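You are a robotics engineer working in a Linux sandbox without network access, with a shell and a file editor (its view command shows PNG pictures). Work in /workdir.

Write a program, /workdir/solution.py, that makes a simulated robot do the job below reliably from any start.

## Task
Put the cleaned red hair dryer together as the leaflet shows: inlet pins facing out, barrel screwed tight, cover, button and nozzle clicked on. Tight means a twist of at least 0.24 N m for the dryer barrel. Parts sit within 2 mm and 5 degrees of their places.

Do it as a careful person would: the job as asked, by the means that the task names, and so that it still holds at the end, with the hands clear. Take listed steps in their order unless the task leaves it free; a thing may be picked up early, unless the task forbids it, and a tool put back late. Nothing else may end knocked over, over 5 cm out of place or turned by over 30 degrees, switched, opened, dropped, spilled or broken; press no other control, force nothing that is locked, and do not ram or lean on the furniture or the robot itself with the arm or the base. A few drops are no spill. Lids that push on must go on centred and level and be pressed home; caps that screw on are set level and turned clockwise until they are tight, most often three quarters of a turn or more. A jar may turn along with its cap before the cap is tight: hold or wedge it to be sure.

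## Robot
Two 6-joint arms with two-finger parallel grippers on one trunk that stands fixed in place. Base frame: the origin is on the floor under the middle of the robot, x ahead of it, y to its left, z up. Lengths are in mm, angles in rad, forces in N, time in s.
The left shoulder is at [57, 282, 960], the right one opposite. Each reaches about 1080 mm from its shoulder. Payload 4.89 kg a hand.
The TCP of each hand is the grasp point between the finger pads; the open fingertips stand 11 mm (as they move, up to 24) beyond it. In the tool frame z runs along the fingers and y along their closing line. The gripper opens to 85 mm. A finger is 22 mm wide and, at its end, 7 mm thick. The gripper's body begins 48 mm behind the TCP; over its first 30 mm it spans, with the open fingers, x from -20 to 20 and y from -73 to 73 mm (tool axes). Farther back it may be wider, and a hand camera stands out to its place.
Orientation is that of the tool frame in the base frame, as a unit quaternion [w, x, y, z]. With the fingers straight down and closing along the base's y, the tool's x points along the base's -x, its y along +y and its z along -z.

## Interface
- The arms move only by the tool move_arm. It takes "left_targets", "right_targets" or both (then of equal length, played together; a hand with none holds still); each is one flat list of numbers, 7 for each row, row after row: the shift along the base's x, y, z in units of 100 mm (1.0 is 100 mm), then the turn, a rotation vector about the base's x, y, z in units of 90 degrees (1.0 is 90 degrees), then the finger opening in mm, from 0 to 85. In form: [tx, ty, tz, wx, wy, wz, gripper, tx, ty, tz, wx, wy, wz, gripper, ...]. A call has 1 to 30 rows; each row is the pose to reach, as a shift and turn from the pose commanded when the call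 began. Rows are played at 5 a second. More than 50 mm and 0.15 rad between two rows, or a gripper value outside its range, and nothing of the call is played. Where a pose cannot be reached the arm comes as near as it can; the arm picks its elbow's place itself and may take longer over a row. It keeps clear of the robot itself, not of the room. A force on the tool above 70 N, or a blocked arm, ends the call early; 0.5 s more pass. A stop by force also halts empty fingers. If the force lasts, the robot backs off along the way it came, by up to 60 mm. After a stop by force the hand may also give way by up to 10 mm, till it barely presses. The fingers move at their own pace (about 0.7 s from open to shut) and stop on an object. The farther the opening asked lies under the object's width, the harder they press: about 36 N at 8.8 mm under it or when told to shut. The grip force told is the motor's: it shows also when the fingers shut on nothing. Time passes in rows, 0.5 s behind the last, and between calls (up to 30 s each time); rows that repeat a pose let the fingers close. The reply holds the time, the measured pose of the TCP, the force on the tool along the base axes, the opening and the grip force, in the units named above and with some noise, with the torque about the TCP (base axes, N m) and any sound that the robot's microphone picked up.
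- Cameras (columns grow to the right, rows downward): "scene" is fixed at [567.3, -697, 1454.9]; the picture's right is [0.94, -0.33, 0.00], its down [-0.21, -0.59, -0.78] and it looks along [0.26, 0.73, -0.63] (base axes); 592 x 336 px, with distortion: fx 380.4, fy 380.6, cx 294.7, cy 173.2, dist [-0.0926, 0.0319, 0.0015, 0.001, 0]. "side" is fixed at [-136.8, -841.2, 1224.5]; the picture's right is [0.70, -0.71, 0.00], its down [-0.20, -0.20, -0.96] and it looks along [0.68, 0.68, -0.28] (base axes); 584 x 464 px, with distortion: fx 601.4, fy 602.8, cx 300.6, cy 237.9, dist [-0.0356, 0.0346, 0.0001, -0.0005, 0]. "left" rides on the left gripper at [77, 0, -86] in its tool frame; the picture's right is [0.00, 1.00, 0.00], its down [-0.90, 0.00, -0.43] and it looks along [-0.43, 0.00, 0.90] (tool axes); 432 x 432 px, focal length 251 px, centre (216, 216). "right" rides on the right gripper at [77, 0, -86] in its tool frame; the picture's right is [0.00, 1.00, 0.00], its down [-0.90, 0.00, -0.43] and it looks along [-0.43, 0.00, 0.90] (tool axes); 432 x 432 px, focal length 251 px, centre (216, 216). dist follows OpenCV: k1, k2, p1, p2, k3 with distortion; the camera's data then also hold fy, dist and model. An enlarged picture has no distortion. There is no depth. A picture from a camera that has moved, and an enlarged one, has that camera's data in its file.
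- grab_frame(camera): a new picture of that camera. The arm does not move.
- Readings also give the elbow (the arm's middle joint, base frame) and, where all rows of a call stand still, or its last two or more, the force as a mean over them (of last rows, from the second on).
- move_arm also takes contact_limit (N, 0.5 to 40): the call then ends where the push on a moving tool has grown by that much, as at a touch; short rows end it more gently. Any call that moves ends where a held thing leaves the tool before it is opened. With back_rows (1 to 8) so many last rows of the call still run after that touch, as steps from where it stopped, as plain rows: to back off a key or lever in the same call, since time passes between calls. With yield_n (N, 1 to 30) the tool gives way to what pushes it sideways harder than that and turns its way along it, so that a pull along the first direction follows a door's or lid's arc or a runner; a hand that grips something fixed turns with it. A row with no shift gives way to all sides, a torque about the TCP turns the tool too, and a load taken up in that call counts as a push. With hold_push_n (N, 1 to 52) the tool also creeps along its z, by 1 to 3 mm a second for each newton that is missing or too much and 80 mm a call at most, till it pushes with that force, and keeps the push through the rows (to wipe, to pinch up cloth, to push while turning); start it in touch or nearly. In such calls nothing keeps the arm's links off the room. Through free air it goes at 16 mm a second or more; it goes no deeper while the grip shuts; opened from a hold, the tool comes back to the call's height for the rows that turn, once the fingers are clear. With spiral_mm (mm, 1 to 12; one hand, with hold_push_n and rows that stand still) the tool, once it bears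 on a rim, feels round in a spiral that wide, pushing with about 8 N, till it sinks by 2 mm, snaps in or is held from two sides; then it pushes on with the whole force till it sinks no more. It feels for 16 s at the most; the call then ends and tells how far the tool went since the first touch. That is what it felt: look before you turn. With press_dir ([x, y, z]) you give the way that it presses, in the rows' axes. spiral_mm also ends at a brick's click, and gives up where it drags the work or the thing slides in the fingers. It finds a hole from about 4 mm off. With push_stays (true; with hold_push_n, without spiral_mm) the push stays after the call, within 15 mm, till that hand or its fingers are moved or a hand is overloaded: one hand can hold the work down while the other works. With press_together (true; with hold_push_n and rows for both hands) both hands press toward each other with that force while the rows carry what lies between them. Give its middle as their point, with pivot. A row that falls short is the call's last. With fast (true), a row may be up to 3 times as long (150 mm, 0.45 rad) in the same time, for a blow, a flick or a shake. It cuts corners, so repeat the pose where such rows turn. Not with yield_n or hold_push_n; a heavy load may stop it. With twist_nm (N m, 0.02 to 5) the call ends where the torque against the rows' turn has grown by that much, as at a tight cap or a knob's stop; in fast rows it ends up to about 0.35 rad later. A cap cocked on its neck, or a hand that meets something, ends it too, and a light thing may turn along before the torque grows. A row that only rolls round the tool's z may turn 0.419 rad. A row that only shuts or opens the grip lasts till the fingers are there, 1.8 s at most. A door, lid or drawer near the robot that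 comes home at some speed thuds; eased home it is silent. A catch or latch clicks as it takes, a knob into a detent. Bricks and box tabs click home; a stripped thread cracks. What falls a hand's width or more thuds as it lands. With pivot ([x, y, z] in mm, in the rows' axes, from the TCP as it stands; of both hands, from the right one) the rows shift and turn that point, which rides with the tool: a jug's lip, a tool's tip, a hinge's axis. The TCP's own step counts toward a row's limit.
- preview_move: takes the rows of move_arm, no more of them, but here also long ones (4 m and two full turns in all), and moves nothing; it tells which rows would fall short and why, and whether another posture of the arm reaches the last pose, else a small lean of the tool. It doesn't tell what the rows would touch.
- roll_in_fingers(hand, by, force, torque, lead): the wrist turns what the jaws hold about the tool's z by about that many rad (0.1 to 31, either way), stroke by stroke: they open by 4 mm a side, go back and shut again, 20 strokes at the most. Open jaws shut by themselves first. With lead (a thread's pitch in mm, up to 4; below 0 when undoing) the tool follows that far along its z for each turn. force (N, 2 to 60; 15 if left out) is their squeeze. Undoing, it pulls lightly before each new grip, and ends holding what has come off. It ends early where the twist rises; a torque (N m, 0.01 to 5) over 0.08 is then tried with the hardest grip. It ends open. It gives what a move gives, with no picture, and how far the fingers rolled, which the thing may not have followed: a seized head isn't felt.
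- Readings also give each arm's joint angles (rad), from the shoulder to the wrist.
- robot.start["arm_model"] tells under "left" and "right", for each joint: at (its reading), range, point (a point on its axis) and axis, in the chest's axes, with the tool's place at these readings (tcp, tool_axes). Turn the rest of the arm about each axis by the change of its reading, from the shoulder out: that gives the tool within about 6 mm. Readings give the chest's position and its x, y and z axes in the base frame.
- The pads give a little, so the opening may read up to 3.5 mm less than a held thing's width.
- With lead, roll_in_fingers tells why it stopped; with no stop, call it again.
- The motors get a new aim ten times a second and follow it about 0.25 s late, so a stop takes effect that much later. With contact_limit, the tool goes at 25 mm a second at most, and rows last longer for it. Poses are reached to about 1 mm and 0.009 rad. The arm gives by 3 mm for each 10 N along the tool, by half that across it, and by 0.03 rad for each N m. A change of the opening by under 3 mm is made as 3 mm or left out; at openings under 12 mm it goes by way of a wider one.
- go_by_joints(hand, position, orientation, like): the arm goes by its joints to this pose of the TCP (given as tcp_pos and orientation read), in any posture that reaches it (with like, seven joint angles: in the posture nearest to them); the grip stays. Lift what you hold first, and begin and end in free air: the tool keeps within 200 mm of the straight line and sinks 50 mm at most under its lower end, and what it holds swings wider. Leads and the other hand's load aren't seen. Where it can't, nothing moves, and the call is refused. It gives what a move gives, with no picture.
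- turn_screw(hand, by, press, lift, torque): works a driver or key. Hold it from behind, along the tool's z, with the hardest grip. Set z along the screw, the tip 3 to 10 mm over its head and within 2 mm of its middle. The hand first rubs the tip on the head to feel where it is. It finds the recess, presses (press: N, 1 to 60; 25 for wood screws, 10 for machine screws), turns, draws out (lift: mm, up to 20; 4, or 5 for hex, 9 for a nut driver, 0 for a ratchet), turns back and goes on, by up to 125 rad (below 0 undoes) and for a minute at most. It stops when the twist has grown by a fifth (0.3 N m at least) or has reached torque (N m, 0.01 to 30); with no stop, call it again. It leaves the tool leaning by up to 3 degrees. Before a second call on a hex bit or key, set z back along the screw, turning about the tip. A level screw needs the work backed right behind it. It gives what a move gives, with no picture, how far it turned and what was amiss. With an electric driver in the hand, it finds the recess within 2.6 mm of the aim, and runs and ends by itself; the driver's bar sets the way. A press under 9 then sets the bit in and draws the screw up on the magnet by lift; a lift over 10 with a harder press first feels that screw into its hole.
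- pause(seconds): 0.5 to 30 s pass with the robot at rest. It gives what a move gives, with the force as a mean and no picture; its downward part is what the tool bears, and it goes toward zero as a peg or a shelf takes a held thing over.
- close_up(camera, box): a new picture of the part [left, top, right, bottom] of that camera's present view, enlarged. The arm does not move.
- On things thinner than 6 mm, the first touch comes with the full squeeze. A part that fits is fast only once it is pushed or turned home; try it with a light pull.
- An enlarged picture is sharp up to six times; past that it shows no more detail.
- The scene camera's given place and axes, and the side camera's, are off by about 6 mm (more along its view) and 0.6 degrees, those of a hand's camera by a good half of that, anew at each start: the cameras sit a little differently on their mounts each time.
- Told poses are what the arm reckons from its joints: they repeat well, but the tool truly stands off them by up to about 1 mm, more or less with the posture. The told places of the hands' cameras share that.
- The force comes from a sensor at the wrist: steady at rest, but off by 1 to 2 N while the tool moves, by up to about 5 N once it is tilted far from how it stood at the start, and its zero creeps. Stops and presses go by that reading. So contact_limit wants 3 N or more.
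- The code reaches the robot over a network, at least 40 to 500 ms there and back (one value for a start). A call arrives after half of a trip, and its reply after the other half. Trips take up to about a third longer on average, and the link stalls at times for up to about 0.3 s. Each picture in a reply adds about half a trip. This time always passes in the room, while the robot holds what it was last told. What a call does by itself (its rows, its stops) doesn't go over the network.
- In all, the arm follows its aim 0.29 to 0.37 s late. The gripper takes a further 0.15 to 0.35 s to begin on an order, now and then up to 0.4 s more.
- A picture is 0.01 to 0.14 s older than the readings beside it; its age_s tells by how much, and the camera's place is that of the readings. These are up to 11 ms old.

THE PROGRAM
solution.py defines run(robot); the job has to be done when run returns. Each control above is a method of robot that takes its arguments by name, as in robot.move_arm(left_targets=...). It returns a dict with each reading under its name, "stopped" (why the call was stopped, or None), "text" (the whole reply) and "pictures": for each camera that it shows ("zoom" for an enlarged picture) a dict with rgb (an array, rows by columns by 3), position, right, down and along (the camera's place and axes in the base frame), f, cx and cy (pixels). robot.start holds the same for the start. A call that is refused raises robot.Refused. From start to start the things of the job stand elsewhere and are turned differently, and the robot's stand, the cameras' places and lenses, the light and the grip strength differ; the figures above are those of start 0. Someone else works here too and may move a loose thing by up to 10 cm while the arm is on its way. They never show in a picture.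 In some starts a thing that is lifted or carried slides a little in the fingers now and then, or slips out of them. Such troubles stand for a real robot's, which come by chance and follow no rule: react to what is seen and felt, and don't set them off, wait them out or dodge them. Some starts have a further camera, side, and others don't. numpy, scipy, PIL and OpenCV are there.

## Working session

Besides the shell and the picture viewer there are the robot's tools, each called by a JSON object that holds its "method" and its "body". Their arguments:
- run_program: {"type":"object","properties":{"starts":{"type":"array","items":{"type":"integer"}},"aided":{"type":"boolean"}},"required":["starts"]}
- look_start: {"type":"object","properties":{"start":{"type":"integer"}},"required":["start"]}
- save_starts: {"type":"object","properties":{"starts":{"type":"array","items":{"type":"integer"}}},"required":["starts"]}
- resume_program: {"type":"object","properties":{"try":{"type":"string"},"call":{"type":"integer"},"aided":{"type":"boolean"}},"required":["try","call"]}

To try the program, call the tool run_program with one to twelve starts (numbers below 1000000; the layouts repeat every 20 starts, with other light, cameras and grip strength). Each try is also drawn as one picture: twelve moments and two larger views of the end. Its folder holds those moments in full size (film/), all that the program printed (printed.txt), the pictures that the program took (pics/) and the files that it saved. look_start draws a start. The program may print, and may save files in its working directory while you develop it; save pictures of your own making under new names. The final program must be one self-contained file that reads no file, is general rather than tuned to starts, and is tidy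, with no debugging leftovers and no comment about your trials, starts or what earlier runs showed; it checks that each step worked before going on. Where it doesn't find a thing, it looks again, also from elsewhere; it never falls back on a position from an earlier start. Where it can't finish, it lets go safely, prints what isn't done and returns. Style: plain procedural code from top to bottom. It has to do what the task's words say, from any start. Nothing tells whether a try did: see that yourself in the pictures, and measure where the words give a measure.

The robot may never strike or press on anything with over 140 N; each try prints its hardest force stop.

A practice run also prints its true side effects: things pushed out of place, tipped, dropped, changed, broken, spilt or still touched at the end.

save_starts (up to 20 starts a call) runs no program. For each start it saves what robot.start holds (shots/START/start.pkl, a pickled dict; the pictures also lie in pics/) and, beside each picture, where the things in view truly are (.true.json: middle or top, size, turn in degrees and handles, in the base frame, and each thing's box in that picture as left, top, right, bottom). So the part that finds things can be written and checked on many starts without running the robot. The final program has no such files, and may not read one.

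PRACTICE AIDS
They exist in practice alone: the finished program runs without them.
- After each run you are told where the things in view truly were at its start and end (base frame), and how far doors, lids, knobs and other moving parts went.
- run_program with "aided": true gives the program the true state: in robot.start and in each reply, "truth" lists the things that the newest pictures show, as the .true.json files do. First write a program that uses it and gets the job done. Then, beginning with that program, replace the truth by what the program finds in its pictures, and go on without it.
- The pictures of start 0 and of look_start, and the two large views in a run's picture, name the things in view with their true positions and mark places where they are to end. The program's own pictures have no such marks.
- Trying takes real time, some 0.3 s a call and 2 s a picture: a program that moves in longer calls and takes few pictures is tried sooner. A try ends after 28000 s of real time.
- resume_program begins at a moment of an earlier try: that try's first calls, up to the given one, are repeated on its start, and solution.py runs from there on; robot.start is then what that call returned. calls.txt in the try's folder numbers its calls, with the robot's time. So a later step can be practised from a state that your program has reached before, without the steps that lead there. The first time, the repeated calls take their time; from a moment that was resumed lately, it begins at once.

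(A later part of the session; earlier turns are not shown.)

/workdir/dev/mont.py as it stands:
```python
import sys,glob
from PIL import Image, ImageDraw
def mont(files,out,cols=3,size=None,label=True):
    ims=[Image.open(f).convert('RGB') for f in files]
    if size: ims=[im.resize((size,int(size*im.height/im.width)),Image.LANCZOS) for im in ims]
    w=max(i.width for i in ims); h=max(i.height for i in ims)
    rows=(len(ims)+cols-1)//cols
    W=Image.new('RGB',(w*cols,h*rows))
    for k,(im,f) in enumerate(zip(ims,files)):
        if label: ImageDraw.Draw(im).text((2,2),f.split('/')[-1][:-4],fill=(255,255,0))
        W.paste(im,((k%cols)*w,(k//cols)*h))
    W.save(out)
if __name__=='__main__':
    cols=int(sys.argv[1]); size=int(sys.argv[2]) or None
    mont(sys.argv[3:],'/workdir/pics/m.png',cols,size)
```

{"method": "run_program", "body": {"starts": [331,332,333,334,335,336,338,339]}}

```text
start 331: the program ran to its end; ended at 1374 s after 601 calls; force stops 0; side effects: none; picture: runs/039_start331/film.png
truly, at the start (base frame, mm): lint filter middle [792.0, 270.0, 759.0], turned 136.0 degrees; hair guard middle [811.0, 413.0, 757.0], turned 157.0 degrees; fan wheel middle [979.0, 492.0, 756.0], turned -9.0 degrees; dryer motor middle [905.0, 330.0, 770.0], turned -90.0 degrees; heater coil middle [923.0, 254.0, 785.0], turned 38.0 degrees; heat sleeve middle [920.0, 183.0, 787.0], turned -59.0 degrees; front grille middle [905.0, -12.0, 762.0], turned -90.0 degrees; heat switch middle [667.0, -79.0, 758.0], turned -139.0 degrees; fan switch middle [684.0, -136.0, 758.0], turned 114.0 degrees; cord inlet middle [788.0, -249.0, 754.0], turned -38.0 degrees; dryer barrel middle [687.0, 224.0, 777.0], turned 21.0 degrees; dryer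 nozzle middle [984.0, -148.0, 779.0], turned -98.0 degrees; handle cover middle [778.0, -100.0, 761.0], turned 174.0 degrees; cool button middle [877.0, -163.0, 758.0], turned 87.0 degrees; yellow t-shirt middle [853.0, -435.0, 775.0], its own corners (two of the hem, then the upper outer ends) [[773.0, -429.0, 742.0], [852.0, -410.0, 741.0], [870.0, -534.0, 741.0], [793.0, -362.0, 743.0]], the middle of its top edge [946.0, -487.0, 742.0], 18% lying open; dryer housing middle [790.0, 111.0, 781.0], turned -90.0 degrees
truly, at the end (base frame, mm): lint filter middle [791.0, 174.0, 763.0], turned 110.0 degrees; hair guard middle [791.0, 174.0, 776.0], turned 138.0 degrees; fan wheel middle [791.0, 175.0, 792.0], turned -21.0 degrees; dryer motor middle [791.0, 174.0, 822.0], turned -90.0 degrees; heater coil middle [792.0, 174.0, 845.0], turned 150.0 degrees; heat sleeve middle [791.0, 174.0, 847.0], turned -37.0 degrees; front grille middle [790.0, 175.0, 906.0], turned -78.0 degrees; heat switch middle [791.0, 95.0, 782.0], turned 90.0 degrees; fan switch middle [791.0, 62.0, 782.0], turned 90.0 degrees; cord inlet middle [791.0, 28.0, 777.0], turned -90.0 degrees; dryer barrel middle [791.0, 174.0, 851.0], turned -8.0 degrees; dryer nozzle middle [791.0, 174.0, 923.0], turned -89.0 degrees; handle cover middle [791.0, 72.0, 792.0], turned -90.0 degrees; cool button middle [791.0, 117.0, 800.0], turned 89.0 degrees
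the heater coil is not where it was
The hair dryer is put together.

start 332: the program ran to its end; ended at 1036 s after 501 calls; force stops 0; side effects: none; picture: runs/039_start332/film.png
truly, at the start (base frame, mm): lint filter middle [742.0, 296.0, 759.0], turned -24.0 degrees; hair guard middle [767.0, 400.0, 757.0], turned -178.0 degrees; fan wheel middle [875.0, 436.0, 762.0], turned -157.0 degrees; dryer motor middle [932.0, 296.0, 770.0], turned -20.0 degrees; heater coil middle [830.0, 311.0, 785.0], turned -144.0 degrees; heat sleeve middle [685.0, 95.0, 775.0], turned -158.0 degrees; front grille middle [906.0, -33.0, 762.0], turned -164.0 degrees; heat switch middle [670.0, -121.0, 758.0], turned -149.0 degrees; fan switch middle [976.0, -252.0, 758.0], turned -82.0 degrees; cord inlet middle [694.0, -239.0, 753.0], turned 82.0 degrees; dryer barrel middle [882.0, 64.0, 784.0], turned -121.0 degrees; dryer nozzle middle [1002.0, -185.0, 773.0], turned -163.0 degrees; handle cover middle [810.0, -269.0, 757.0], turned -82.0 degrees; cool button middle [864.0, -192.0, 758.0], turned 156.0 degrees; dryer housing middle [790.0, 111.0, 781.0], turned -90.0 degrees; dryer board middle [845.0, 125.0, 759.0], turned -90.0 degrees
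truly, at the end (base frame, mm): lint filter middle [791.0, 175.0, 763.0], turned -23.0 degrees; hair guard middle [791.0, 175.0, 776.0], turned 165.0 degrees; fan wheel middle [791.0, 175.0, 792.0], turned -167.0 degrees; dryer motor middle [791.0, 175.0, 822.0], turned -19.0 degrees; heater coil middle [791.0, 176.0, 845.0], turned -151.0 degrees; heat sleeve middle [791.0, 175.0, 847.0], turned -153.0 degrees; front grille middle [791.0, 175.0, 906.0], turned -145.0 degrees; heat switch middle [791.0, 95.0, 782.0], turned 90.0 degrees; fan switch middle [791.0, 63.0, 782.0], turned -90.0 degrees; cord inlet middle [791.0, 28.0, 777.0], turned -90.0 degrees; dryer barrel middle [791.0, 175.0, 851.0], turned 154.0 degrees; dryer nozzle middle [791.0, 175.0, 923.0], turned 91.0 degrees; handle cover middle [791.0, 73.0, 792.0], turned -90.0 degrees; cool button middle [791.0, 118.0, 800.0], turned 165.0 degrees
The hair dryer is put together.

start 333: the program ran to its end; ended at 1012 s after 478 calls; force stops 0; side effects: none; picture: runs/039_start333/film.png
truly, at the start (base frame, mm): lint filter middle [723.0, 181.0, 757.0], turned 24.0 degrees; hair guard middle [779.0, 276.0, 757.0], turned 161.0 degrees; fan wheel middle [940.0, 355.0, 762.0], turned 159.0 degrees; dryer motor middle [905.0, 220.0, 770.0], turned 4.0 degrees; heater coil middle [869.0, 139.0, 785.0], turned -56.0 degrees; heat sleeve middle [913.0, 72.0, 787.0], turned -90.0 degrees; front grille middle [905.0, -112.0, 762.0], turned -90.0 degrees; heat switch middle [813.0, -189.0, 770.0], turned -97.0 degrees; fan switch middle [988.0, -249.0, 758.0], turned 152.0 degrees; cord inlet middle [906.0, -322.0, 765.0], turned 180.0 degrees; dryer barrel middle [913.0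, -20.0, 803.0], turned -90.0 degrees; dryer nozzle middle [988.0, -332.0, 773.0], turned -129.0 degrees; handle cover middle [778.0, -373.0, 755.0], turned 137.0 degrees; cool button middle [766.0, -243.0, 758.0], turned 5.0 degrees; dryer housing middle [790.0, 11.0, 781.0], turned -90.0 degrees; dryer board middle [845.0, 25.0, 759.0], turned -90.0 degrees
truly, at the end (base frame, mm): lint filter middle [791.0, 75.0, 763.0], turned 17.0 degrees; hair guard middle [791.0, 75.0, 776.0], turned 153.0 degrees; fan wheel middle [790.0, 75.0, 792.0], turned 154.0 degrees; dryer motor middle [791.0, 75.0, 822.0], turned 0.0 degrees; heater coil middle [791.0, 76.0, 845.0], turned -60.0 degrees; heat sleeve middle [791.0, 76.0, 847.0], turned -66.0 degrees; front grille middle [790.0, 75.0, 906.0], turned -89.0 degrees; heat switch middle [791.0, -5.0, 782.0], turned -90.0 degrees; fan switch middle [791.0, -36.0, 782.0], turned -90.0 degrees; cord inlet middle [791.0, -72.0, 777.0], turned -90.0 degrees; dryer barrel middle [790.0, 75.0, 851.0], turned 115.0 degrees; dryer nozzle middle [790.0, 75.0, 923.0], turned 91.0 degrees; handle cover middle [791.0, -27.0, 792.0], turned -90.0 degrees; cool button middle [790.0, 18.0, 800.0], turned -2.0 degrees
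The hair dryer is put together.

start 334: the program ran to its end; ended at 1108 s after 489 calls; force stops 0; side effects: none; picture: runs/039_start334/film.png
truly, at the start (base frame, mm): lint filter middle [740.0, 308.0, 759.0], turned 35.0 degrees; hair guard middle [784.0, 528.0, 745.0], turned -23.0 degrees; fan wheel middle [934.0, 509.0, 750.0], turned 36.0 degrees; dryer motor middle [928.0, 383.0, 770.0], turned 31.0 degrees; heater coil middle [894.0, 280.0, 785.0], turned 113.0 degrees; heat sleeve middle [927.0, 162.0, 787.0], turned -17.0 degrees; front grille middle [905.0, -12.0, 762.0], turned -90.0 degrees; heat switch middle [872.0, -257.0, 758.0], turned 154.0 degrees; fan switch middle [685.0, -91.0, 758.0], turned 75.0 degrees; cord inlet middle [761.0, -249.0, 753.0], turned 43.0 degrees; dryer barrel middle [688.0, 91.0, 777.0], turned 45.0 degrees; dryer nozzle middle [977.0, -219.0, 779.0], turned 103.0 degrees; handle cover middle [792.0, -43.0, 761.0], turned -162.0 degrees; cool button middle [828.0, -194.0, 758.0], turned -178.0 degrees; dryer housing middle [790.0, 111.0, 781.0], turned -90.0 degrees; dryer board middle [845.0, 125.0, 759.0], turned -90.0 degrees
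truly, at the end (base frame, mm): lint filter middle [791.0, 175.0, 763.0], turned 36.0 degrees; hair guard middle [790.0, 175.0, 776.0], turned -45.0 degrees; fan wheel middle [791.0, 175.0, 792.0], turned 17.0 degrees; dryer motor middle [790.0, 175.0, 822.0], turned 28.0 degrees; heater coil middle [790.0, 175.0, 845.0], turned 106.0 degrees; heat sleeve middle [790.0, 175.0, 847.0], turned -22.0 degrees; front grille middle [790.0, 175.0, 906.0], turned -75.0 degrees; heat switch middle [791.0, 94.0, 782.0], turned -90.0 degrees; fan switch middle [791.0, 63.0, 782.0], turned 90.0 degrees; cord inlet middle [791.0, 28.0, 777.0], turned -90.0 degrees; dryer barrel middle [790.0, 175.0, 851.0], turned -29.0 degrees; dryer nozzle middle [790.0, 175.0, 923.0], turned 91.0 degrees; handle cover middle [790.0, 73.0, 792.0], turned -90.0 degrees; cool button middle [790.0, 118.0, 800.0], turned 175.0 degrees
The hair dryer is put together.

start 335: the program ran to its end; ended at 1349 s after 694 calls; force stops 0; side effects: none; picture: runs/039_start335/film.png
truly, at the start (base frame, mm): lint filter middle [774.0, 210.0, 759.0], turned -170.0 degrees; hair guard middle [783.0, 354.0, 757.0], turned -5.0 degrees; fan wheel middle [868.0, 404.0, 750.0], turned -156.0 degrees; dryer motor middle [888.0, 234.0, 770.0], turned -93.0 degrees; heater coil middle [913.0, 145.0, 785.0], turned -90.0 degrees; heat sleeve middle [913.0, 72.0, 787.0], turned -90.0 degrees; front grille middle [905.0, -112.0, 762.0], turned -90.0 degrees; heat switch middle [1001.0, -163.0, 754.0], turned 109.0 degrees; fan switch middle [866.0, -376.0, 758.0], turned -179.0 degrees; cord inlet middle [701.0, -296.0, 753.0], turned -119.0 degrees; dryer barrel middle [886.0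, -34.0, 784.0], turned -85.0 degrees; dryer nozzle middle [697.0, -228.0, 773.0], turned 72.0 degrees; handle cover middle [991.0, -272.0, 749.0], turned -96.0 degrees; cool button middle [854.0, -228.0, 758.0], turned -15.0 degrees
truly, at the end (base frame, mm): lint filter middle [791.0, 75.0, 763.0], turned -169.0 degrees; hair guard middle [790.0, 76.0, 776.0], turned -18.0 degrees; fan wheel middle [790.0, 75.0, 792.0], turned 141.0 degrees; dryer motor middle [790.0, 75.0, 822.0], turned -90.0 degrees; heater coil middle [790.0, 75.0, 845.0], turned -46.0 degrees; heat sleeve middle [790.0, 75.0, 847.0], turned 3.0 degrees; front grille middle [790.0, 75.0, 906.0], turned -105.0 degrees; heat switch middle [790.0, -5.0, 782.0], turned -90.0 degrees; fan switch middle [790.0, -36.0, 782.0], turned -90.0 degrees; cord inlet middle [791.0, -72.0, 777.0], turned -90.0 degrees; dryer barrel middle [790.0, 75.0, 851.0], turned 34.0 degrees; dryer nozzle middle [790.0, 75.0, 924.0], turned 90.0 degrees; handle cover middle [790.0, -27.0, 792.0], turned -89.0 degrees; cool button middle [790.0, 18.0, 800.0], turned -12.0 degrees
the left arm was stopped: stopped in row 6 (left hand): the held thing left the tool; the commanded pose is no
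the left arm was stopped: stopped in row 9 (left hand): the held thing left the tool; the commanded pose is no
The hair dryer is put together.

start 336: the program ran to its end; ended at 1375 s after 593 calls; force stops 0; side effects: none; picture: runs/039_start336/film.png
truly, at the start (base frame, mm): lint filter middle [741.0, 289.0, 759.0], turned -105.0 degrees; hair guard middle [807.0, 492.0, 753.0], turned -3.0 degrees; fan wheel middle [878.0, 415.0, 762.0], turned -84.0 degrees; dryer motor middle [905.0, 330.0, 770.0], turned -90.0 degrees; heater coil middle [949.0, 174.0, 785.0], turned 9.0 degrees; heat sleeve middle [878.0, 164.0, 787.0], turned -113.0 degrees; front grille middle [905.0, -12.0, 762.0], turned -90.0 degrees; heat switch middle [983.0, -147.0, 758.0], turned -78.0 degrees; fan switch middle [826.0, -83.0, 770.0], turned 73.0 degrees; cord inlet middle [819.0, -175.0, 765.0], turned 148.0 degrees; dryer barrel middle [913.0, 80.0, 803.0], turned -90.0 degrees; dryer nozzle middle [833.0, -264.0, 773.0], turned 23.0 degrees; handle cover middle [690.0, -87.0, 749.0], turned -70.0 degrees; cool button middle [882.0, -157.0, 758.0], turned -12.0 degrees; dryer housing middle [790.0, 111.0, 781.0], turned -90.0 degrees; yellow t-shirt middle [853.0, -435.0, 775.0], its own corners (two of the hem, then the upper outer ends) [[773.0, -429.0, 742.0], [852.0, -410.0, 741.0], [870.0, -534.0, 741.0], [793.0, -362.0, 743.0]], the middle of its top edge [946.0, -487.0, 742.0], 18% lying open
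truly, at the end (base frame, mm): lint filter middle [790.0, 175.0, 763.0], turned -115.0 degrees; hair guard middle [789.0, 175.0, 776.0], turned -91.0 degrees; fan wheel middle [789.0, 175.0, 792.0], turned -103.0 degrees; dryer motor middle [789.0, 175.0, 822.0], turned -90.0 degrees; heater coil middle [788.0, 175.0, 845.0], turned -2.0 degrees; heat sleeve middle [789.0, 175.0, 847.0], turned -120.0 degrees; front grille middle [789.0, 175.0, 906.0], turned -74.0 degrees; heat switch middle [790.0, 95.0, 782.0], turned -89.0 degrees; fan switch middle [791.0, 63.0, 782.0], turned 90.0 degrees; cord inlet middle [791.0, 29.0, 777.0], turned -89.0 degrees; dryer barrel middle [789.0, 175.0, 851.0], turned -166.0 degrees; dryer nozzle middle [789.0, 175.0, 923.0], turned -89.0 degrees; handle cover middle [790.0, 73.0, 792.0], turned -89.0 degrees; cool button middle [790.0, 118.0, 800.0], turned -11.0 degrees
the left arm fell short of its goal
The hair dryer is put together.

start 338: the program ran to its end; ended at 758 s after 568 calls; force stops 0; side effects: none; picture: runs/039_start338/film.png
truly, at the start (base frame, mm): lint filter middle [698.0, 188.0, 747.0], turned 102.0 degrees; hair guard middle [805.0, 480.0, 756.0], turned -7.0 degrees; fan wheel middle [961.0, 475.0, 761.0], turned 67.0 degrees; dryer motor middle [944.0, 309.0, 770.0], turned 171.0 degrees; heater coil middle [874.0, 232.0, 785.0], turned -81.0 degrees; heat sleeve middle [913.0, 172.0, 787.0], turned -90.0 degrees; front grille middle [817.0, -38.0, 762.0], turned -78.0 degrees; heat switch middle [978.0, -105.0, 758.0], turned -92.0 degrees; fan switch middle [695.0, -67.0, 758.0], turned -119.0 degrees; cord inlet middle [829.0, -148.0, 765.0], turned 143.0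 degrees; dryer barrel middle [890.0, 69.0, 784.0], turned 98.0 degrees; dryer nozzle middle [913.0, -103.0, 785.0], turned -90.0 degrees; handle cover middle [892.0, -256.0, 755.0], turned 151.0 degrees; cool button middle [641.0, -206.0, 746.0], turned 37.0 degrees; yellow t-shirt middle [853.0, -435.0, 775.0], its own corners (two of the hem, then the upper outer ends) [[773.0, -429.0, 742.0], [852.0, -410.0, 741.0], [870.0, -534.0, 741.0], [793.0, -362.0, 743.0]], the middle of its top edge [946.0, -487.0, 742.0], 18% lying open; dryer housing middle [790.0, 111.0, 781.0], turned -90.0 degrees
truly, at the end (base frame, mm): lint filter middle [698.0, 188.0, 747.0], turned 102.0 degrees; hair guard middle [805.0, 480.0, 756.0], turned -7.0 degrees; fan wheel middle [961.0, 475.0, 760.0], turned 67.0 degrees; dryer motor middle [944.0, 309.0, 770.0], turned 171.0 degrees; heater coil middle [874.0, 232.0, 785.0], turned -81.0 degrees; heat sleeve middle [913.0, 172.0, 787.0], turned -90.0 degrees; front grille middle [817.0, -38.0, 762.0], turned -78.0 degrees; heat switch middle [978.0, -105.0, 758.0], turned -92.0 degrees; fan switch middle [790.0, 63.0, 782.0], turned -90.0 degrees; cord inlet middle [790.0, 28.0, 777.0], turned -90.0 degrees; dryer barrel middle [893.0, 69.0, 784.0], turned 60.0 degrees; dryer nozzle middle [913.0, -103.0, 785.0], turned -90.0 degrees; handle cover middle [892.0, -256.0, 755.0], turned 151.0 degrees; cool button middle [641.0, -206.0, 746.0], turned 37.0 degrees
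the heat switch is no longer under the fingers
the heat switch is no longer under the fingers
the heat switch is no longer under the fingers
the heat switch is no longer under the fingers
the heat switch is no longer under the fingers
the heat switch is no longer under the fingers
the heat switch is no longer under the fingers
the heat switch is no longer under the fingers
the heat switch is no longer under the fingers
the heat switch is no longer under the fingers
the heat switch is no longer under the fingers
the heat switch is no longer under the fingers
Not done: heat switch, handle cover, cool button, lint filter, hair guard, fan wheel, dryer motor, heater coil

start 339: the program ran to its end; ended at 1231 s after 581 calls; force stops 0; side effects: none; picture: runs/039_start339/film.png
truly, at the start (base frame, mm): lint filter middle [716.0, 261.0, 755.0], turned 135.0 degrees; hair guard middle [834.0, 343.0, 757.0], turned 36.0 degrees; fan wheel middle [988.0, 404.0, 756.0], turned -88.0 degrees; dryer motor middle [938.0, 286.0, 770.0], turned 26.0 degrees; heater coil middle [913.0, 195.0, 785.0], turned -90.0 degrees; heat sleeve middle [698.0, -28.0, 775.0], turned 94.0 degrees; front grille middle [905.0, -62.0, 762.0], turned -90.0 degrees; heat switch middle [706.0, -92.0, 758.0], turned -23.0 degrees; fan switch middle [999.0, -223.0, 752.0], turned 10.0 degrees; cord inlet middle [748.0, -305.0, 753.0], turned 26.0 degrees; dryer barrel middle [652.0, 57.0, 772.0], turned -179.0 degrees; dryer nozzle middle [682.0, -167.0, 773.0], turned 129.0 degrees; handle cover middle [825.0, -170.0, 761.0], turned -90.0 degrees; cool button middle [804.0, -311.0, 746.0], turned 24.0 degrees; dryer housing middle [790.0, 61.0, 781.0], turned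 -90.0 degrees
truly, at the end (base frame, mm): lint filter middle [791.0, 125.0, 763.0], turned 136.0 degrees; hair guard middle [791.0, 125.0, 776.0], turned 13.0 degrees; fan wheel middle [790.0, 124.0, 792.0], turned 134.0 degrees; dryer motor middle [790.0, 125.0, 822.0], turned 27.0 degrees; heater coil middle [790.0, 125.0, 845.0], turned -90.0 degrees; heat sleeve middle [791.0, 125.0, 847.0], turned 109.0 degrees; front grille middle [791.0, 125.0, 906.0], turned -60.0 degrees; heat switch middle [791.0, 44.0, 782.0], turned -90.0 degrees; fan switch middle [791.0, 13.0, 782.0], turned -90.0 degrees; cord inlet middle [791.0, -22.0, 777.0], turned -90.0 degrees; dryer barrel middle [791.0, 125.0, 851.0], turned 141.0 degrees; dryer nozzle middle [791.0, 125.0, 923.0], turned 91.0 degrees; handle cover middle [791.0, 23.0, 792.0], turned -90.0 degrees; cool button middle [790.0, 68.0, 800.0], turned 73.0 degrees
the left arm was stopped: stopped in row 6 (left hand): the force on the tool changed by as much as was asked;
the left arm was stopped: stopped in row 4 (left hand): the held thing left the tool; the commanded pose is no
the fan wheel has slipped out of the fingers
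The hair dryer is put together.
```

```bash
cd /workdir; awk '/== heat switch/{p=1} p' runs/039_start338/log.txt | cut -c1-170 | head -40; ls runs/039_start338/o*pre* | head -20; echo; grep -n -B8 -A6 "fell short" runs/039_start336/log.txt | cut -c1-190; echo; grep -n -B8 -A12 "changed by as much" runs/039_start339/log.txt | cut -c1-190
```

```text
101   182 == heat switch
106   190  pose dryer nozzle [ 912.6 -103.2  751.9] z[0. 0. 1.] y90.1 0.61
110   198  pose heat switch [ 977.3 -105.1  739.9] z[0. 0. 1.] y88.3 0.6
110   198  take heat switch right w 24 open 38 tool [ 970.4 -104.9  771.8] z[ 0.34 -0.01 -0.94] y178.3 rest 0 cost 1.9
113   205   take sees [ 977.3 -105.1  739.9] z[-0.  0.  1.] y88.4 0.18
the heat switch is no longer under the fingers
113   205 empty right False 38.1
115   209 survey 1
147   233 == heat switch
151   247  pose heat switch [ 977.8 -104.9  739.6] z[ 0. -0.  1.] y88.4 0.57
151   247  take heat switch right w 24 open 38 tool [ 970.9 -104.8  771.5] z[ 0.34 -0.01 -0.94] y178.4 rest 0 cost 4.9
154   254   take sees [ 977.9 -104.9  739.6] z[-0. -0.  1.] y88.4 0.17
the heat switch is no longer under the fingers
154   254 empty right False 38.4
156   258 survey 2
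188   284 == heat switch
192   296  pose heat switch [ 977.6 -105.   739.6] z[ 0. -0.  1.] y88.1 0.57
192   296  take heat switch right w 24 open 38 tool [ 970.8 -104.7  771.6] z[ 0.34 -0.01 -0.94] y178.1 rest 0 cost 7.9
195   303   take sees [ 977.7 -105.   739.7] z[-0. -0.  1.] y88.1 0.18
the heat switch is no longer under the fingers
195   303 empty right False 37.6
197   307 survey 3
229   331 == heat switch
233   343  pose heat switch [ 977.8 -105.   739.2] z[ 0. -0.  1.] y88.4 0.59
233   343  take heat switch right w 24 open 38 tool [ 970.9 -104.8  771.1] z[ 0.34 -0.01 -0.94] y178.4 rest 0 cost 10.9
236   350   take sees [ 977.8 -105.   739.2] z[ 0. -0.  1.] y88.5 0.16
the heat switch is no longer under the fingers
236   350 empty right False 38.1
238   354 survey 4
270   378 == heat switch
274   391  pose heat switch [ 977.4 -105.   739.7] z[ 0. -0.  1.] y88.2 0.58
274   391  take heat switch right w 24 open 38 tool [ 970.5 -104.8  771.7] z[ 0.34 -0.01 -0.94] y178.2 rest 0 cost 13.9
277   398   take sees [ 977.4 -105.   739.8] z[-0. -0.  1.] y88.2 0.18
the heat switch is no longer under the fingers
277   398 empty right False 38.1
279   402 survey 5
311   427 == heat switch
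315   440  pose heat switch [ 977.6 -105.   739.9] z[0. 0. 1.] y88.3 0.6
315   440  take heat switch right w 24 open 38 tool [ 970.7 -104.8  771.8] z[ 0.34 -0.01 -0.94] y178.3 rest 0 cost 16.9
318   447   take sees [ 977.6 -105.   739.9] z[-0.  0.  1.] y88.3 0.17
runs/039_start338/o019_pre.jpg
runs/039_start338/o059_pre.jpg
runs/039_start338/o066_pre.jpg
runs/039_start338/o085_pre.jpg
runs/039_start338/o093_pre.jpg
runs/039_start338/o113_pre.jpg
runs/039_start338/o154_pre.jpg
runs/039_start338/o195_pre.jpg
runs/039_start338/o236_pre.jpg
runs/039_start338/o277_pre.jpg
runs/039_start338/o318_pre.jpg
runs/039_start338/o359_pre.jpg
runs/039_start338/o400_pre.jpg
runs/039_start338/o441_pre.jpg
runs/039_start338/o482_pre.jpg
runs/039_start338/o523_pre.jpg
runs/039_start338/o564_pre.jpg

192-423   962    twist
193-424   962  held [-21.1  -0.7  80.9] z[ 0.32  0.01 -0.95] y-178.5 moved [-12.4  -0.9  -2.6] 10.8 sure 0.59 w 54.5
194-426   966  feel 4.0 short 31.0 [-0.2   0.74 82.36] F [-0.1 -0.4  2.1]
195-427   971    twist
196-428   971  held [-31.1  -0.2  76.7] z[ 0.46  0.01 -0.89] y-178.0 moved [-10.    0.5  -4.2] 8.8 sure 0.64 w 54.0
197-430   976  feel 4.0 short 29.7 [ 0.29  0.45 81.1 ] F [-1.   0.4  0.2]
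198-431   980    twist
199-432   980  held [-45.5   1.1  66.7] z[ 0.64 -0.01 -0.77] y-177.8 moved [-14.4   1.4 -10.1] 12.7 sure 0.6 w 54.0
200:the left arm fell short of its goal
201-434   984 empty left True 54.0
202-435   986  stand down
203-436   986   held [-40.9  -1.8  74.5] z[ 0.57  0.03 -0.82] y-176.1 moved [ 4.6 -2.9  7.8] 5.8 sure 0.65 w 54.0
204-439  1000   held [-40.9  -1.2  73.3] z[ 0.57  0.02 -0.82] y-176.4 moved [-0.   0.6 -1.2] 0.9 sure 0.6 w 54.0
205-440  1004   feel 4.0 short 1.0 [-89.68 107.36  -2.66] F [0.6 0.3 3. ]
206-442  1008 survey 2

135-298   617  touch 0 excess 0.12
136-298   617 == fan wheel
137-303   627  pose fan wheel [986.3 403.5 745.3] z[ 0.23 -0.01  0.97] y14.2 0.56
138-303   627  take fan wheel left w 15 open 29 tool [987.5 402.8 783.2] z[ 0.12  0.03 -0.99] y-176.5 rest 0 cost 1.5
139-306   636   take sees [986.1 403.4 745.2] z[ 0.23 -0.    0.97] y14.1 0.6
140-308   640   feel 4.0 short 0.3  F [-0.1  0.   0.3]
141-310   643  stand down
142-311   643   held [ 4.2 -0.2 39.6] z[-0.32  0.   -0.95] y168.1 moved [-1.8 -0.2  1.7] 0.9 sure 0.53 w 14.9
143:the left arm was stopped: stopped in row 6 (left hand): the force on the tool changed by as much as was asked; the commanded pose now lies on the row's line, as far along as the tool got
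144-313   654 empty left True 14.9
145-314   655  stand down
146-315   655   held [ 4.8 -0.6 39.4] z[-0.34  0.02 -0.94] y169.3 moved [ 0.6 -0.4 -0.3] 1.7 sure 0.47 w 14.9
147-316   658     ! move_arm stopped in row 4 (left hand): the held thing left the tool; the commanded pose is now the measured one heard None
148-the left arm was stopped: stopped in row 4 (left hand): the held thing left the tool; the commanded pose is now the measured one
149-316   658  stand down
150-the fan wheel has slipped out of the fingers
151-318   662 survey 1
152-349   682 search dryer barrel [623.  100.2 779.4] z[-0.35  0.93 -0.12] y-80.6 0.55 
153-349   682 search fan wheel [664.8 203.  748.4] z[-0.16 -0.13  0.98] y22.5 0.1 
154-349   682 search fan wheel [658.9 203.  768. ] z[ 1.   -0.05  0.02] y-91.9 0.45 perched
155-349   682 == fan wheel
```

```bash
cd /workdir && python3 dev/mont.py 3 520 runs/039_start338/o113_pre.jpg runs/039_start338/o110_look_heat_switch.jpg runs/039_start338/o085_pre.jpg; awk '/== dryer barrel/{p=1} /== front grille/{p=0} p' runs/039_start336/log.txt | cut -c1-190; grep -h "take sees" runs/03[1-9]*/log.txt | awk '{print $NF}' | sort -n | head -30 | tr '\n' ' '
```

```text
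381   854 == dryer barrel
386   863  pose dryer barrel [913.2  79.7 751. ] z[-0.  0.  1.] y1.3 0.61
386   863  take dryer barrel left w 54 open 68 tool [911.2  80.4 835.3] z[ 0.16 -0.06 -0.98] y161.3 rest 0 cost 0.8
388   870   take sees [912.8  80.  750.8] z[ 0. -0.  1.] y2.1 0.68
390   875   feel 4.0 short 0.1  F [-0.1 -0.3  1.2]
392   879  stand down
393   879   held [12.6  0.1 83.3] z[-0.18 -0.   -0.98] y160.4 moved [ 0.   0.1 -0.5] 0.0 sure 0.57 w 54.5
395   884   held [12.7  0.  83.2] z[-0.18 -0.   -0.98] y160.6 moved [ 0.1 -0.1 -0.1] 0.1 sure 0.58 w 54.5
396   888   feel 4.0 short 3.7 [-89.52 106.05  -0.04] F [ 0.  -0.5  1.1]
398   892 == dryer barrel
403   901  pose dryer barrel [895.6 264.6 751.1] z[-0.  0.  1.] y0.1 0.61
403   901  take dryer barrel left w 54 open 68 tool [895.6 264.6 835.6] z[ 0. -0. -1.] y-179.9 rest None cost 0.0
405   908   take sees [895.3 264.8 751.5] z[ 0. -0.  1.] y-0.1 0.7
407   912   feel 4.0 short 0.2  F [ 0.  -0.5  1.3]
411   920  held [ 0.8  0.2 84.7] z[-0.01 -0.   -1.  ] y-179.6 moved [ 0.4  0.2 -0.2] 0.1 sure 0.59 w 54.5
412   920  measure_base sees housing [788.2 174.6 751.4] z[-0. -0.  1.] y-89.6 True 0.61
413   920  measure_base sees heat sleeve [788.9 175.1 811.5] z[0. 0. 1.] y0.2 True 0.68
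415   928  feel 4.0 short -0.3 [-0.41  0.58 93.73] F [-0.3 -0.2  0.8]
416   931  feel 4.0 short 4.9 [-0.51  0.58 89.93] F [-0.6  0.   2. ]
417   949    spiral 
418   950  feel 4.0 short 36.9 [-1.01 -0.52 88.33] F [-0.1  0.   0.1]
419   954    twist
420   954  held [-8.7  0.1 83.5] z[ 0.14 -0.   -0.99] y-179.2 moved [-9.5 -0.1 -1.2] 8.2 sure 0.57 w 54.5
422   958  feel 4.0 short 31.8 [-0.46 -0.97 83.23] F [-1.2 -0.1 -0.2]
423   962    twist
424   962  held [-21.1  -0.7  80.9] z[ 0.32  0.01 -0.95] y-178.5 moved [-12.4  -0.9  -2.6] 10.8 sure 0.59 w 54.5
426   966  feel 4.0 short 31.0 [-0.2   0.74 82.36] F [-0.1 -0.4  2.1]
427   971    twist
428   971  held [-31.1  -0.2  76.7] z[ 0.46  0.01 -0.89] y-178.0 moved [-10.    0.5  -4.2] 8.8 sure 0.64 w 54.0
430   976  feel 4.0 short 29.7 [ 0.29  0.45 81.1 ] F [-1.   0.4  0.2]
431   980    twist
432   980  held [-45.5   1.1  66.7] z[ 0.64 -0.01 -0.77] y-177.8 moved [-14.4   1.4 -10.1] 12.7 sure 0.6 w 54.0
the left arm fell short of its goal
434   984 empty left True 54.0
435   986  stand down
436   986   held [-40.9  -1.8  74.5] z[ 0.57  0.03 -0.82] y-176.1 moved [ 4.6 -2.9  7.8] 5.8 sure 0.65 w 54.0
439  1000   held [-40.9  -1.2  73.3] z[ 0.57  0.02 -0.82] y-176.4 moved [-0.   0.6 -1.2] 0.9 sure 0.6 w 54.0
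440  1004   feel 4.0 short 1.0 [-89.68 107.36  -2.66] F [0.6 0.3 3. ]
442  1008 survey 2
474  1039 == dryer barrel
479  1056  pose dryer barrel [895.8 265.2 750.6] z[-0.  0.  1.] y-0.8 0.6
479  1056  take dryer barrel left w 54 open 68 tool [895.8 265.2 835.1] z[ 0. -0. -1.] y179.2 rest None cost 0.0
481  1062   take sees [895.2 265.2 750.6] z[ 0. -0.  1.] y-1.4 0.68
483  1066   feel 4.0 short 0.4  F [-0.1 -0.2  0.8]
487  1074  held [ 0.6 -0.1 84.1] z[ 0.  0. -1.] y179.5 moved [ 0.3 -0.1 -1. ] 0.1 sure 0.58 w 53.5
488  1074  measure_base sees housing [787.7 176.  751.3] z[0. 0. 1.] y-89.0 True 0.59
489  1074  measure_base sees heat sleeve [788.8 175.4 811.3] z[-0. -0.  1.] y0.8 True 0.65
491  1083  feel 4.0 short 0.5 [ 0.09  1.44 94.46] F [-0.2  0.   0.2]
492  1086  feel 4.0 short 5.4 [ 0.36  1.43 90.36] F [-0.5  0.1  1.5]
493  1094    ! move_arm stopped in row 3 (left hand): it sank and bears again, or is held from two sides; the commanded pose is now th heard None
493  1094    spiral stopped in row 3 (left hand): it sank and bears again, or is held from two sides; the commanded pose is now the measured one
494  1095  feel 4.0 short 1.4 [ 0.83  1.13 53.16] F [ 0.3 -0.9  1.1]
499  1132    roll 7.994 4
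500  1156    ! roll_in_fingers the twist at the wrist rose to the torque asked for heard None
500  1156    roll 1.082 3
505  1165   feel 4.0 short 5.0  F [-0.4  0.2  1.6]
506  1166  touch 0 excess -0.03
0.02 0.05 0.05 0.07 0.07 0.11 0.11 0.15 0.15 0.16 0.16 0.16 0.17 0.17 0.18 0.18 0.18 0.18 0.19 0.3 0.45 0.46 0.46 0.49 0.51 0.52 0.53 0.53 0.54 0.54 
```

View /workdir/pics/m.png

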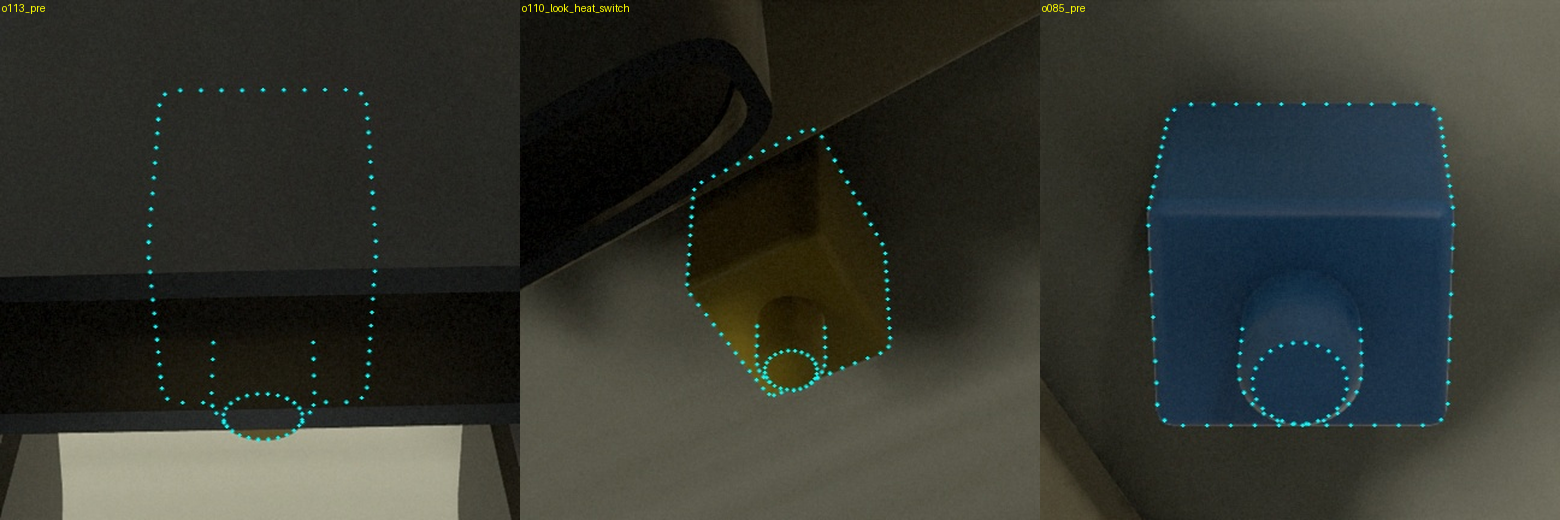

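```bash
cd /workdir && for s in 331 332 333 334 335 339; do echo "--- $s"; awk '/== dryer barrel/{p=1} /== front grille/{p=0} p' runs/039_start$s/log.txt | awk '/sees housing/{p=1} p' | grep -E "feel|twist|spiral|measure_base|held" | cut -c1-130 | head -12; done; cat dev/barrel_exp.py | head -50; grep -n "^411\|^416" runs/039_start336/calls.txt | cut -c1-300
```

```text
--- 331
494  1059  measure_base sees housing [790.2 174.4 750.9] z[0. 0. 1.] y-89.6 True 0.56
495  1059  measure_base sees heat sleeve [790.4 174.3 811. ] z[-0. -0.  1.] y0.0 True 0.69
497  1068  feel 4.0 short -0.3 [-0.5   0.59 93.74] F [ 0.7 -0.5 -0.6]
498  1071  feel 4.0 short 4.8 [ 0.31  0.98 89.84] F [-0.1 -0.5  0.3]
499  1079    ! move_arm stopped in row 3 (left hand): it sank and bears again, or is held from two sides; the commanded pose is no
499  1079    spiral stopped in row 3 (left hand): it sank and bears again, or is held from two sides; the commanded pose is now th
500  1080  feel 4.0 short 12.1 [-0.85  3.76 63.14] F [ 0.2 -0.4  0.9]
501  1085    twist
507  1148    ! roll_in_fingers the twist at the wrist rose to the torque asked for heard None
512  1157   feel 4.0 short 5.2  F [-0.3 -0.8  0.7]
--- 332
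396   770  measure_base sees housing [789.3 174.9 751.2] z[-0. -0.  1.] y-89.1 True 0.52
397   770  measure_base sees heat sleeve [788.8 174.6 811.3] z[0. 0. 1.] y0.5 True 0.76
399   776  feel 4.0 short -0.2 [ 0.37 -0.21 93.81] F [ 0.4  0.4 -0.8]
400   778  feel 4.0 short -0.6 [-0.13 -0.43 84.41] F [ 0.7  0.3 -1. ]
401   782  feel 4.0 short 1.8 [-0.32  0.61 53.21] F [1.3 0.4 0.4]
407   843    ! roll_in_fingers the twist at the wrist rose to the torque asked for heard None
412   850   feel 4.0 short 5.5  F [-0.3  0.7  0.9]
--- 333
391   768  measure_base sees housing [789.7  74.8 752.1] z[ 0. -0.  1.] y-89.0 True 0.54
392   768  measure_base sees heat sleeve [790.2  75.3 812.1] z[-0.  0.  1.] y16.3 True 0.69
394   775  feel 4.0 short 0.3 [-0.19  0.17 94.28] F [-0.6 -0.1  0.2]
395   778  feel 4.0 short -0.0 [-0.38  0.57 84.98] F [-0.5 -0.1 -0.5]
396   781  feel 4.0 short 1.0 [-0.29 -0.03 52.38] F [-0.2 -0.1  2.2]
402   845    ! roll_in_fingers the twist at the wrist rose to the torque asked for heard None
407   853   feel 4.0 short 5.1  F [-0.7  0.   0.8]
--- 334
383   817  measure_base sees housing [788.8 175.7 752. ] z[-0.  0.  1.] y-89.7 True 0.64
384   817  measure_base sees heat sleeve [788.7 175.3 811.9] z[ 0. -0.  1.] y0.6 True 0.75
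386   824  feel 4.0 short 0.2 [-0.29  0.08 94.23] F [-0.8 -0.7  0.3]
387   827  feel 4.0 short 4.9 [ 0.09  0.12 89.93] F [-0.2 -0.8  1.1]
388   834    ! move_arm stopped in row 3 (left hand): it sank and bears again, or is held from two sides; the commanded pose is no
388   834    spiral stopped in row 3 (left hand): it sank and bears again, or is held from two sides; the commanded pose is now th
389   835  feel 4.0 short 2.5 [ 0.12  0.55 55.33] F [-0.9 -1.3  0.6]
395   896    ! roll_in_fingers the twist at the wrist rose to the torque asked for heard None
400   906   feel 4.0 short 4.6  F [-0.1 -0.6  1.5]
--- 335
626  1160  measure_base sees housing [790.3  75.6 751.7] z[0. 0. 1.] y-90.1 True 0.68
627  1160  measure_base sees heat sleeve [790.8  75.7 811.7] z[-0.  0.  1.] y60.3 True 0.73
629  1166  feel 4.0 short 0.3 [-0.45  0.46 94.31] F [-0.2 -0.5 -0.2]
630  1169  feel 4.0 short -0.1 [-0.14  0.76 84.91] F [-0.1 -0.2 -0.4]
631  1172  feel 4.0 short 1.3 [ 0.46  0.06 52.71] F [-0.3 -0.1  0.5]
637  1235    ! roll_in_fingers the twist at the wrist rose to the torque asked for heard None
642  1243   feel 4.0 short 5.2  F [-0.6  0.1  1.1]
--- 339
494   996  measure_base sees housing [789.7 124.8 751.2] z[-0.  0.  1.] y-89.3 True 0.45
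495   996  measure_base sees heat sleeve [788.6 125.1 811.2] z[ 0. -0.  1.] y0.9 True 0.67
497  1004  feel 4.0 short 0.0 [-0.11 -0.74 93.99] F [ 0.6  0.  -0.4]
498  1007  feel 4.0 short 0.5 [-0.21 -0.74 85.49] F [ 0.5 -0.3 -0.3]
499  1010  feel 4.0 short 1.8 [-0.11 -0.21 53.19] F [1.6 0.  3.2]
505  1070    ! roll_in_fingers the twist at the wrist rose to the torque asked for heard None
510  1078   feel 4.0 short 5.3  F [ 0.5 -0.2  0.5]

# ---- practice: lower the barrel over the sleeve again and again
def EXPERIMENT():
    name='dryer barrel'; rng=np.random.default_rng(SEED)
    views,_=inspect(name); plan=plan_next(name,True); take(plan,views); hand=plan['hand']
    rise=rise_over_seat(name); choice=choose_seat(hand,name,HELD[hand][1],54,rise,relief(ASSEMBLED))
    goal=lambda h: shift(z=h)@seat_poses(name)[choice[1]]@inv(HELD[hand][1])
    foot=lambda: (inv(WHERE['housing'])@tool_pose(hand)@HELD[hand][1])[:3,3]
    for k in range(14):
        say('TRY',k)
        travel(hand,hover_pose(hand,goal(rise+20),40-5*(k%3))); measure_held(hand); measure_base(hand,'housing')
        if not measure_base(hand,'heat sleeve',0.45): say('SLEEVE GONE'); break
        say('sleeve off',(inv(WHERE['housing'])@WHERE['heat sleeve'])[:3,3])
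        over=goal(max(rise+12,AIM[hand][2,3]-goal(0)[2,3]))
        follow(hand,line(AIM[hand],over,15)+line(over,goal(rise+4),6))
        ok=ease_over_sleeve(hand,seat_poses(name)[choice[1]]); say('EASED',ok)
        if ok:
            off=(WHERE['heat sleeve']-WHERE['housing'])[:3,3]*(1,1,0)
            for j in range(5):
                a=rng.uniform(0,6.28); target=1.2*np.array([np.cos(a),np.sin(a),0]) if np.linalg.norm(off)<0.5 or j else -unit(off)*1.2
                say('down to',apply(inv(placed(WHERE['housing'],(0,0,0))),target))
                if feel_way(hand,shift(*target)@goal(12))>2.5:
                    say('JAM',foot())
                    def down(): return feel_way(hand,shift(z=60-foot()[2])@tool_pose(hand),1.5)<2
                    r=play(hand,[AIM[hand]]*6,hold_push_n=6,press_dir=[0,0,-1]); say('pressed',foot(),r[hand+'_ft_force'],r[hand+'_wrist_torque'])
                    move_straight(hand,shift(z=4)@tool_pose(hand)); say('lifted')
                    if down(): say('FREED by lifting')
                    else:
                        move_straight(hand,shift(*off)@goal(foot()[2]-48+3)); say('centred')
                        if down(): say('FREED by centring')
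                        else:
                            t=tool_pose(hand); r=play(hand,[about(t[:3,3],turn(Z,d))@t for d in (5,10,15,20,15,10,5,0,-5,-10,-15,-20,-15,-10,-5,0)],hold_push_n=6,press_dir=[0,0,-1]); say('twisted',foot(),r['stopped'])
                            if foot()[2]<60 or down(): say('FREED by twisting')
                            else:
                                t=tool_pose(hand); r=play(hand,[shift(*c)@t for c in [*circle(1.5,0,n=10),*circle(2.2,0,n=10),0*X]],hold_push_n=6,press_dir=[0,0,-1]); say('circled',foot(),r['stopped'])
                                if foot()[2]<60 or down(): say('FREED by circling')
                                else:
                                    press(hand,35); say('pressed hard',foot())
                    measure_held(hand)
                    break
                move_straight(hand,shift(*target)@goal(35),5)
        move_straight(hand,shift(z=goal(rise+15)[2,3]-AIM[hand][2,3])@AIM[hand])
411:411 920.0 s close_up
416:416 931.1 s move_arm
```

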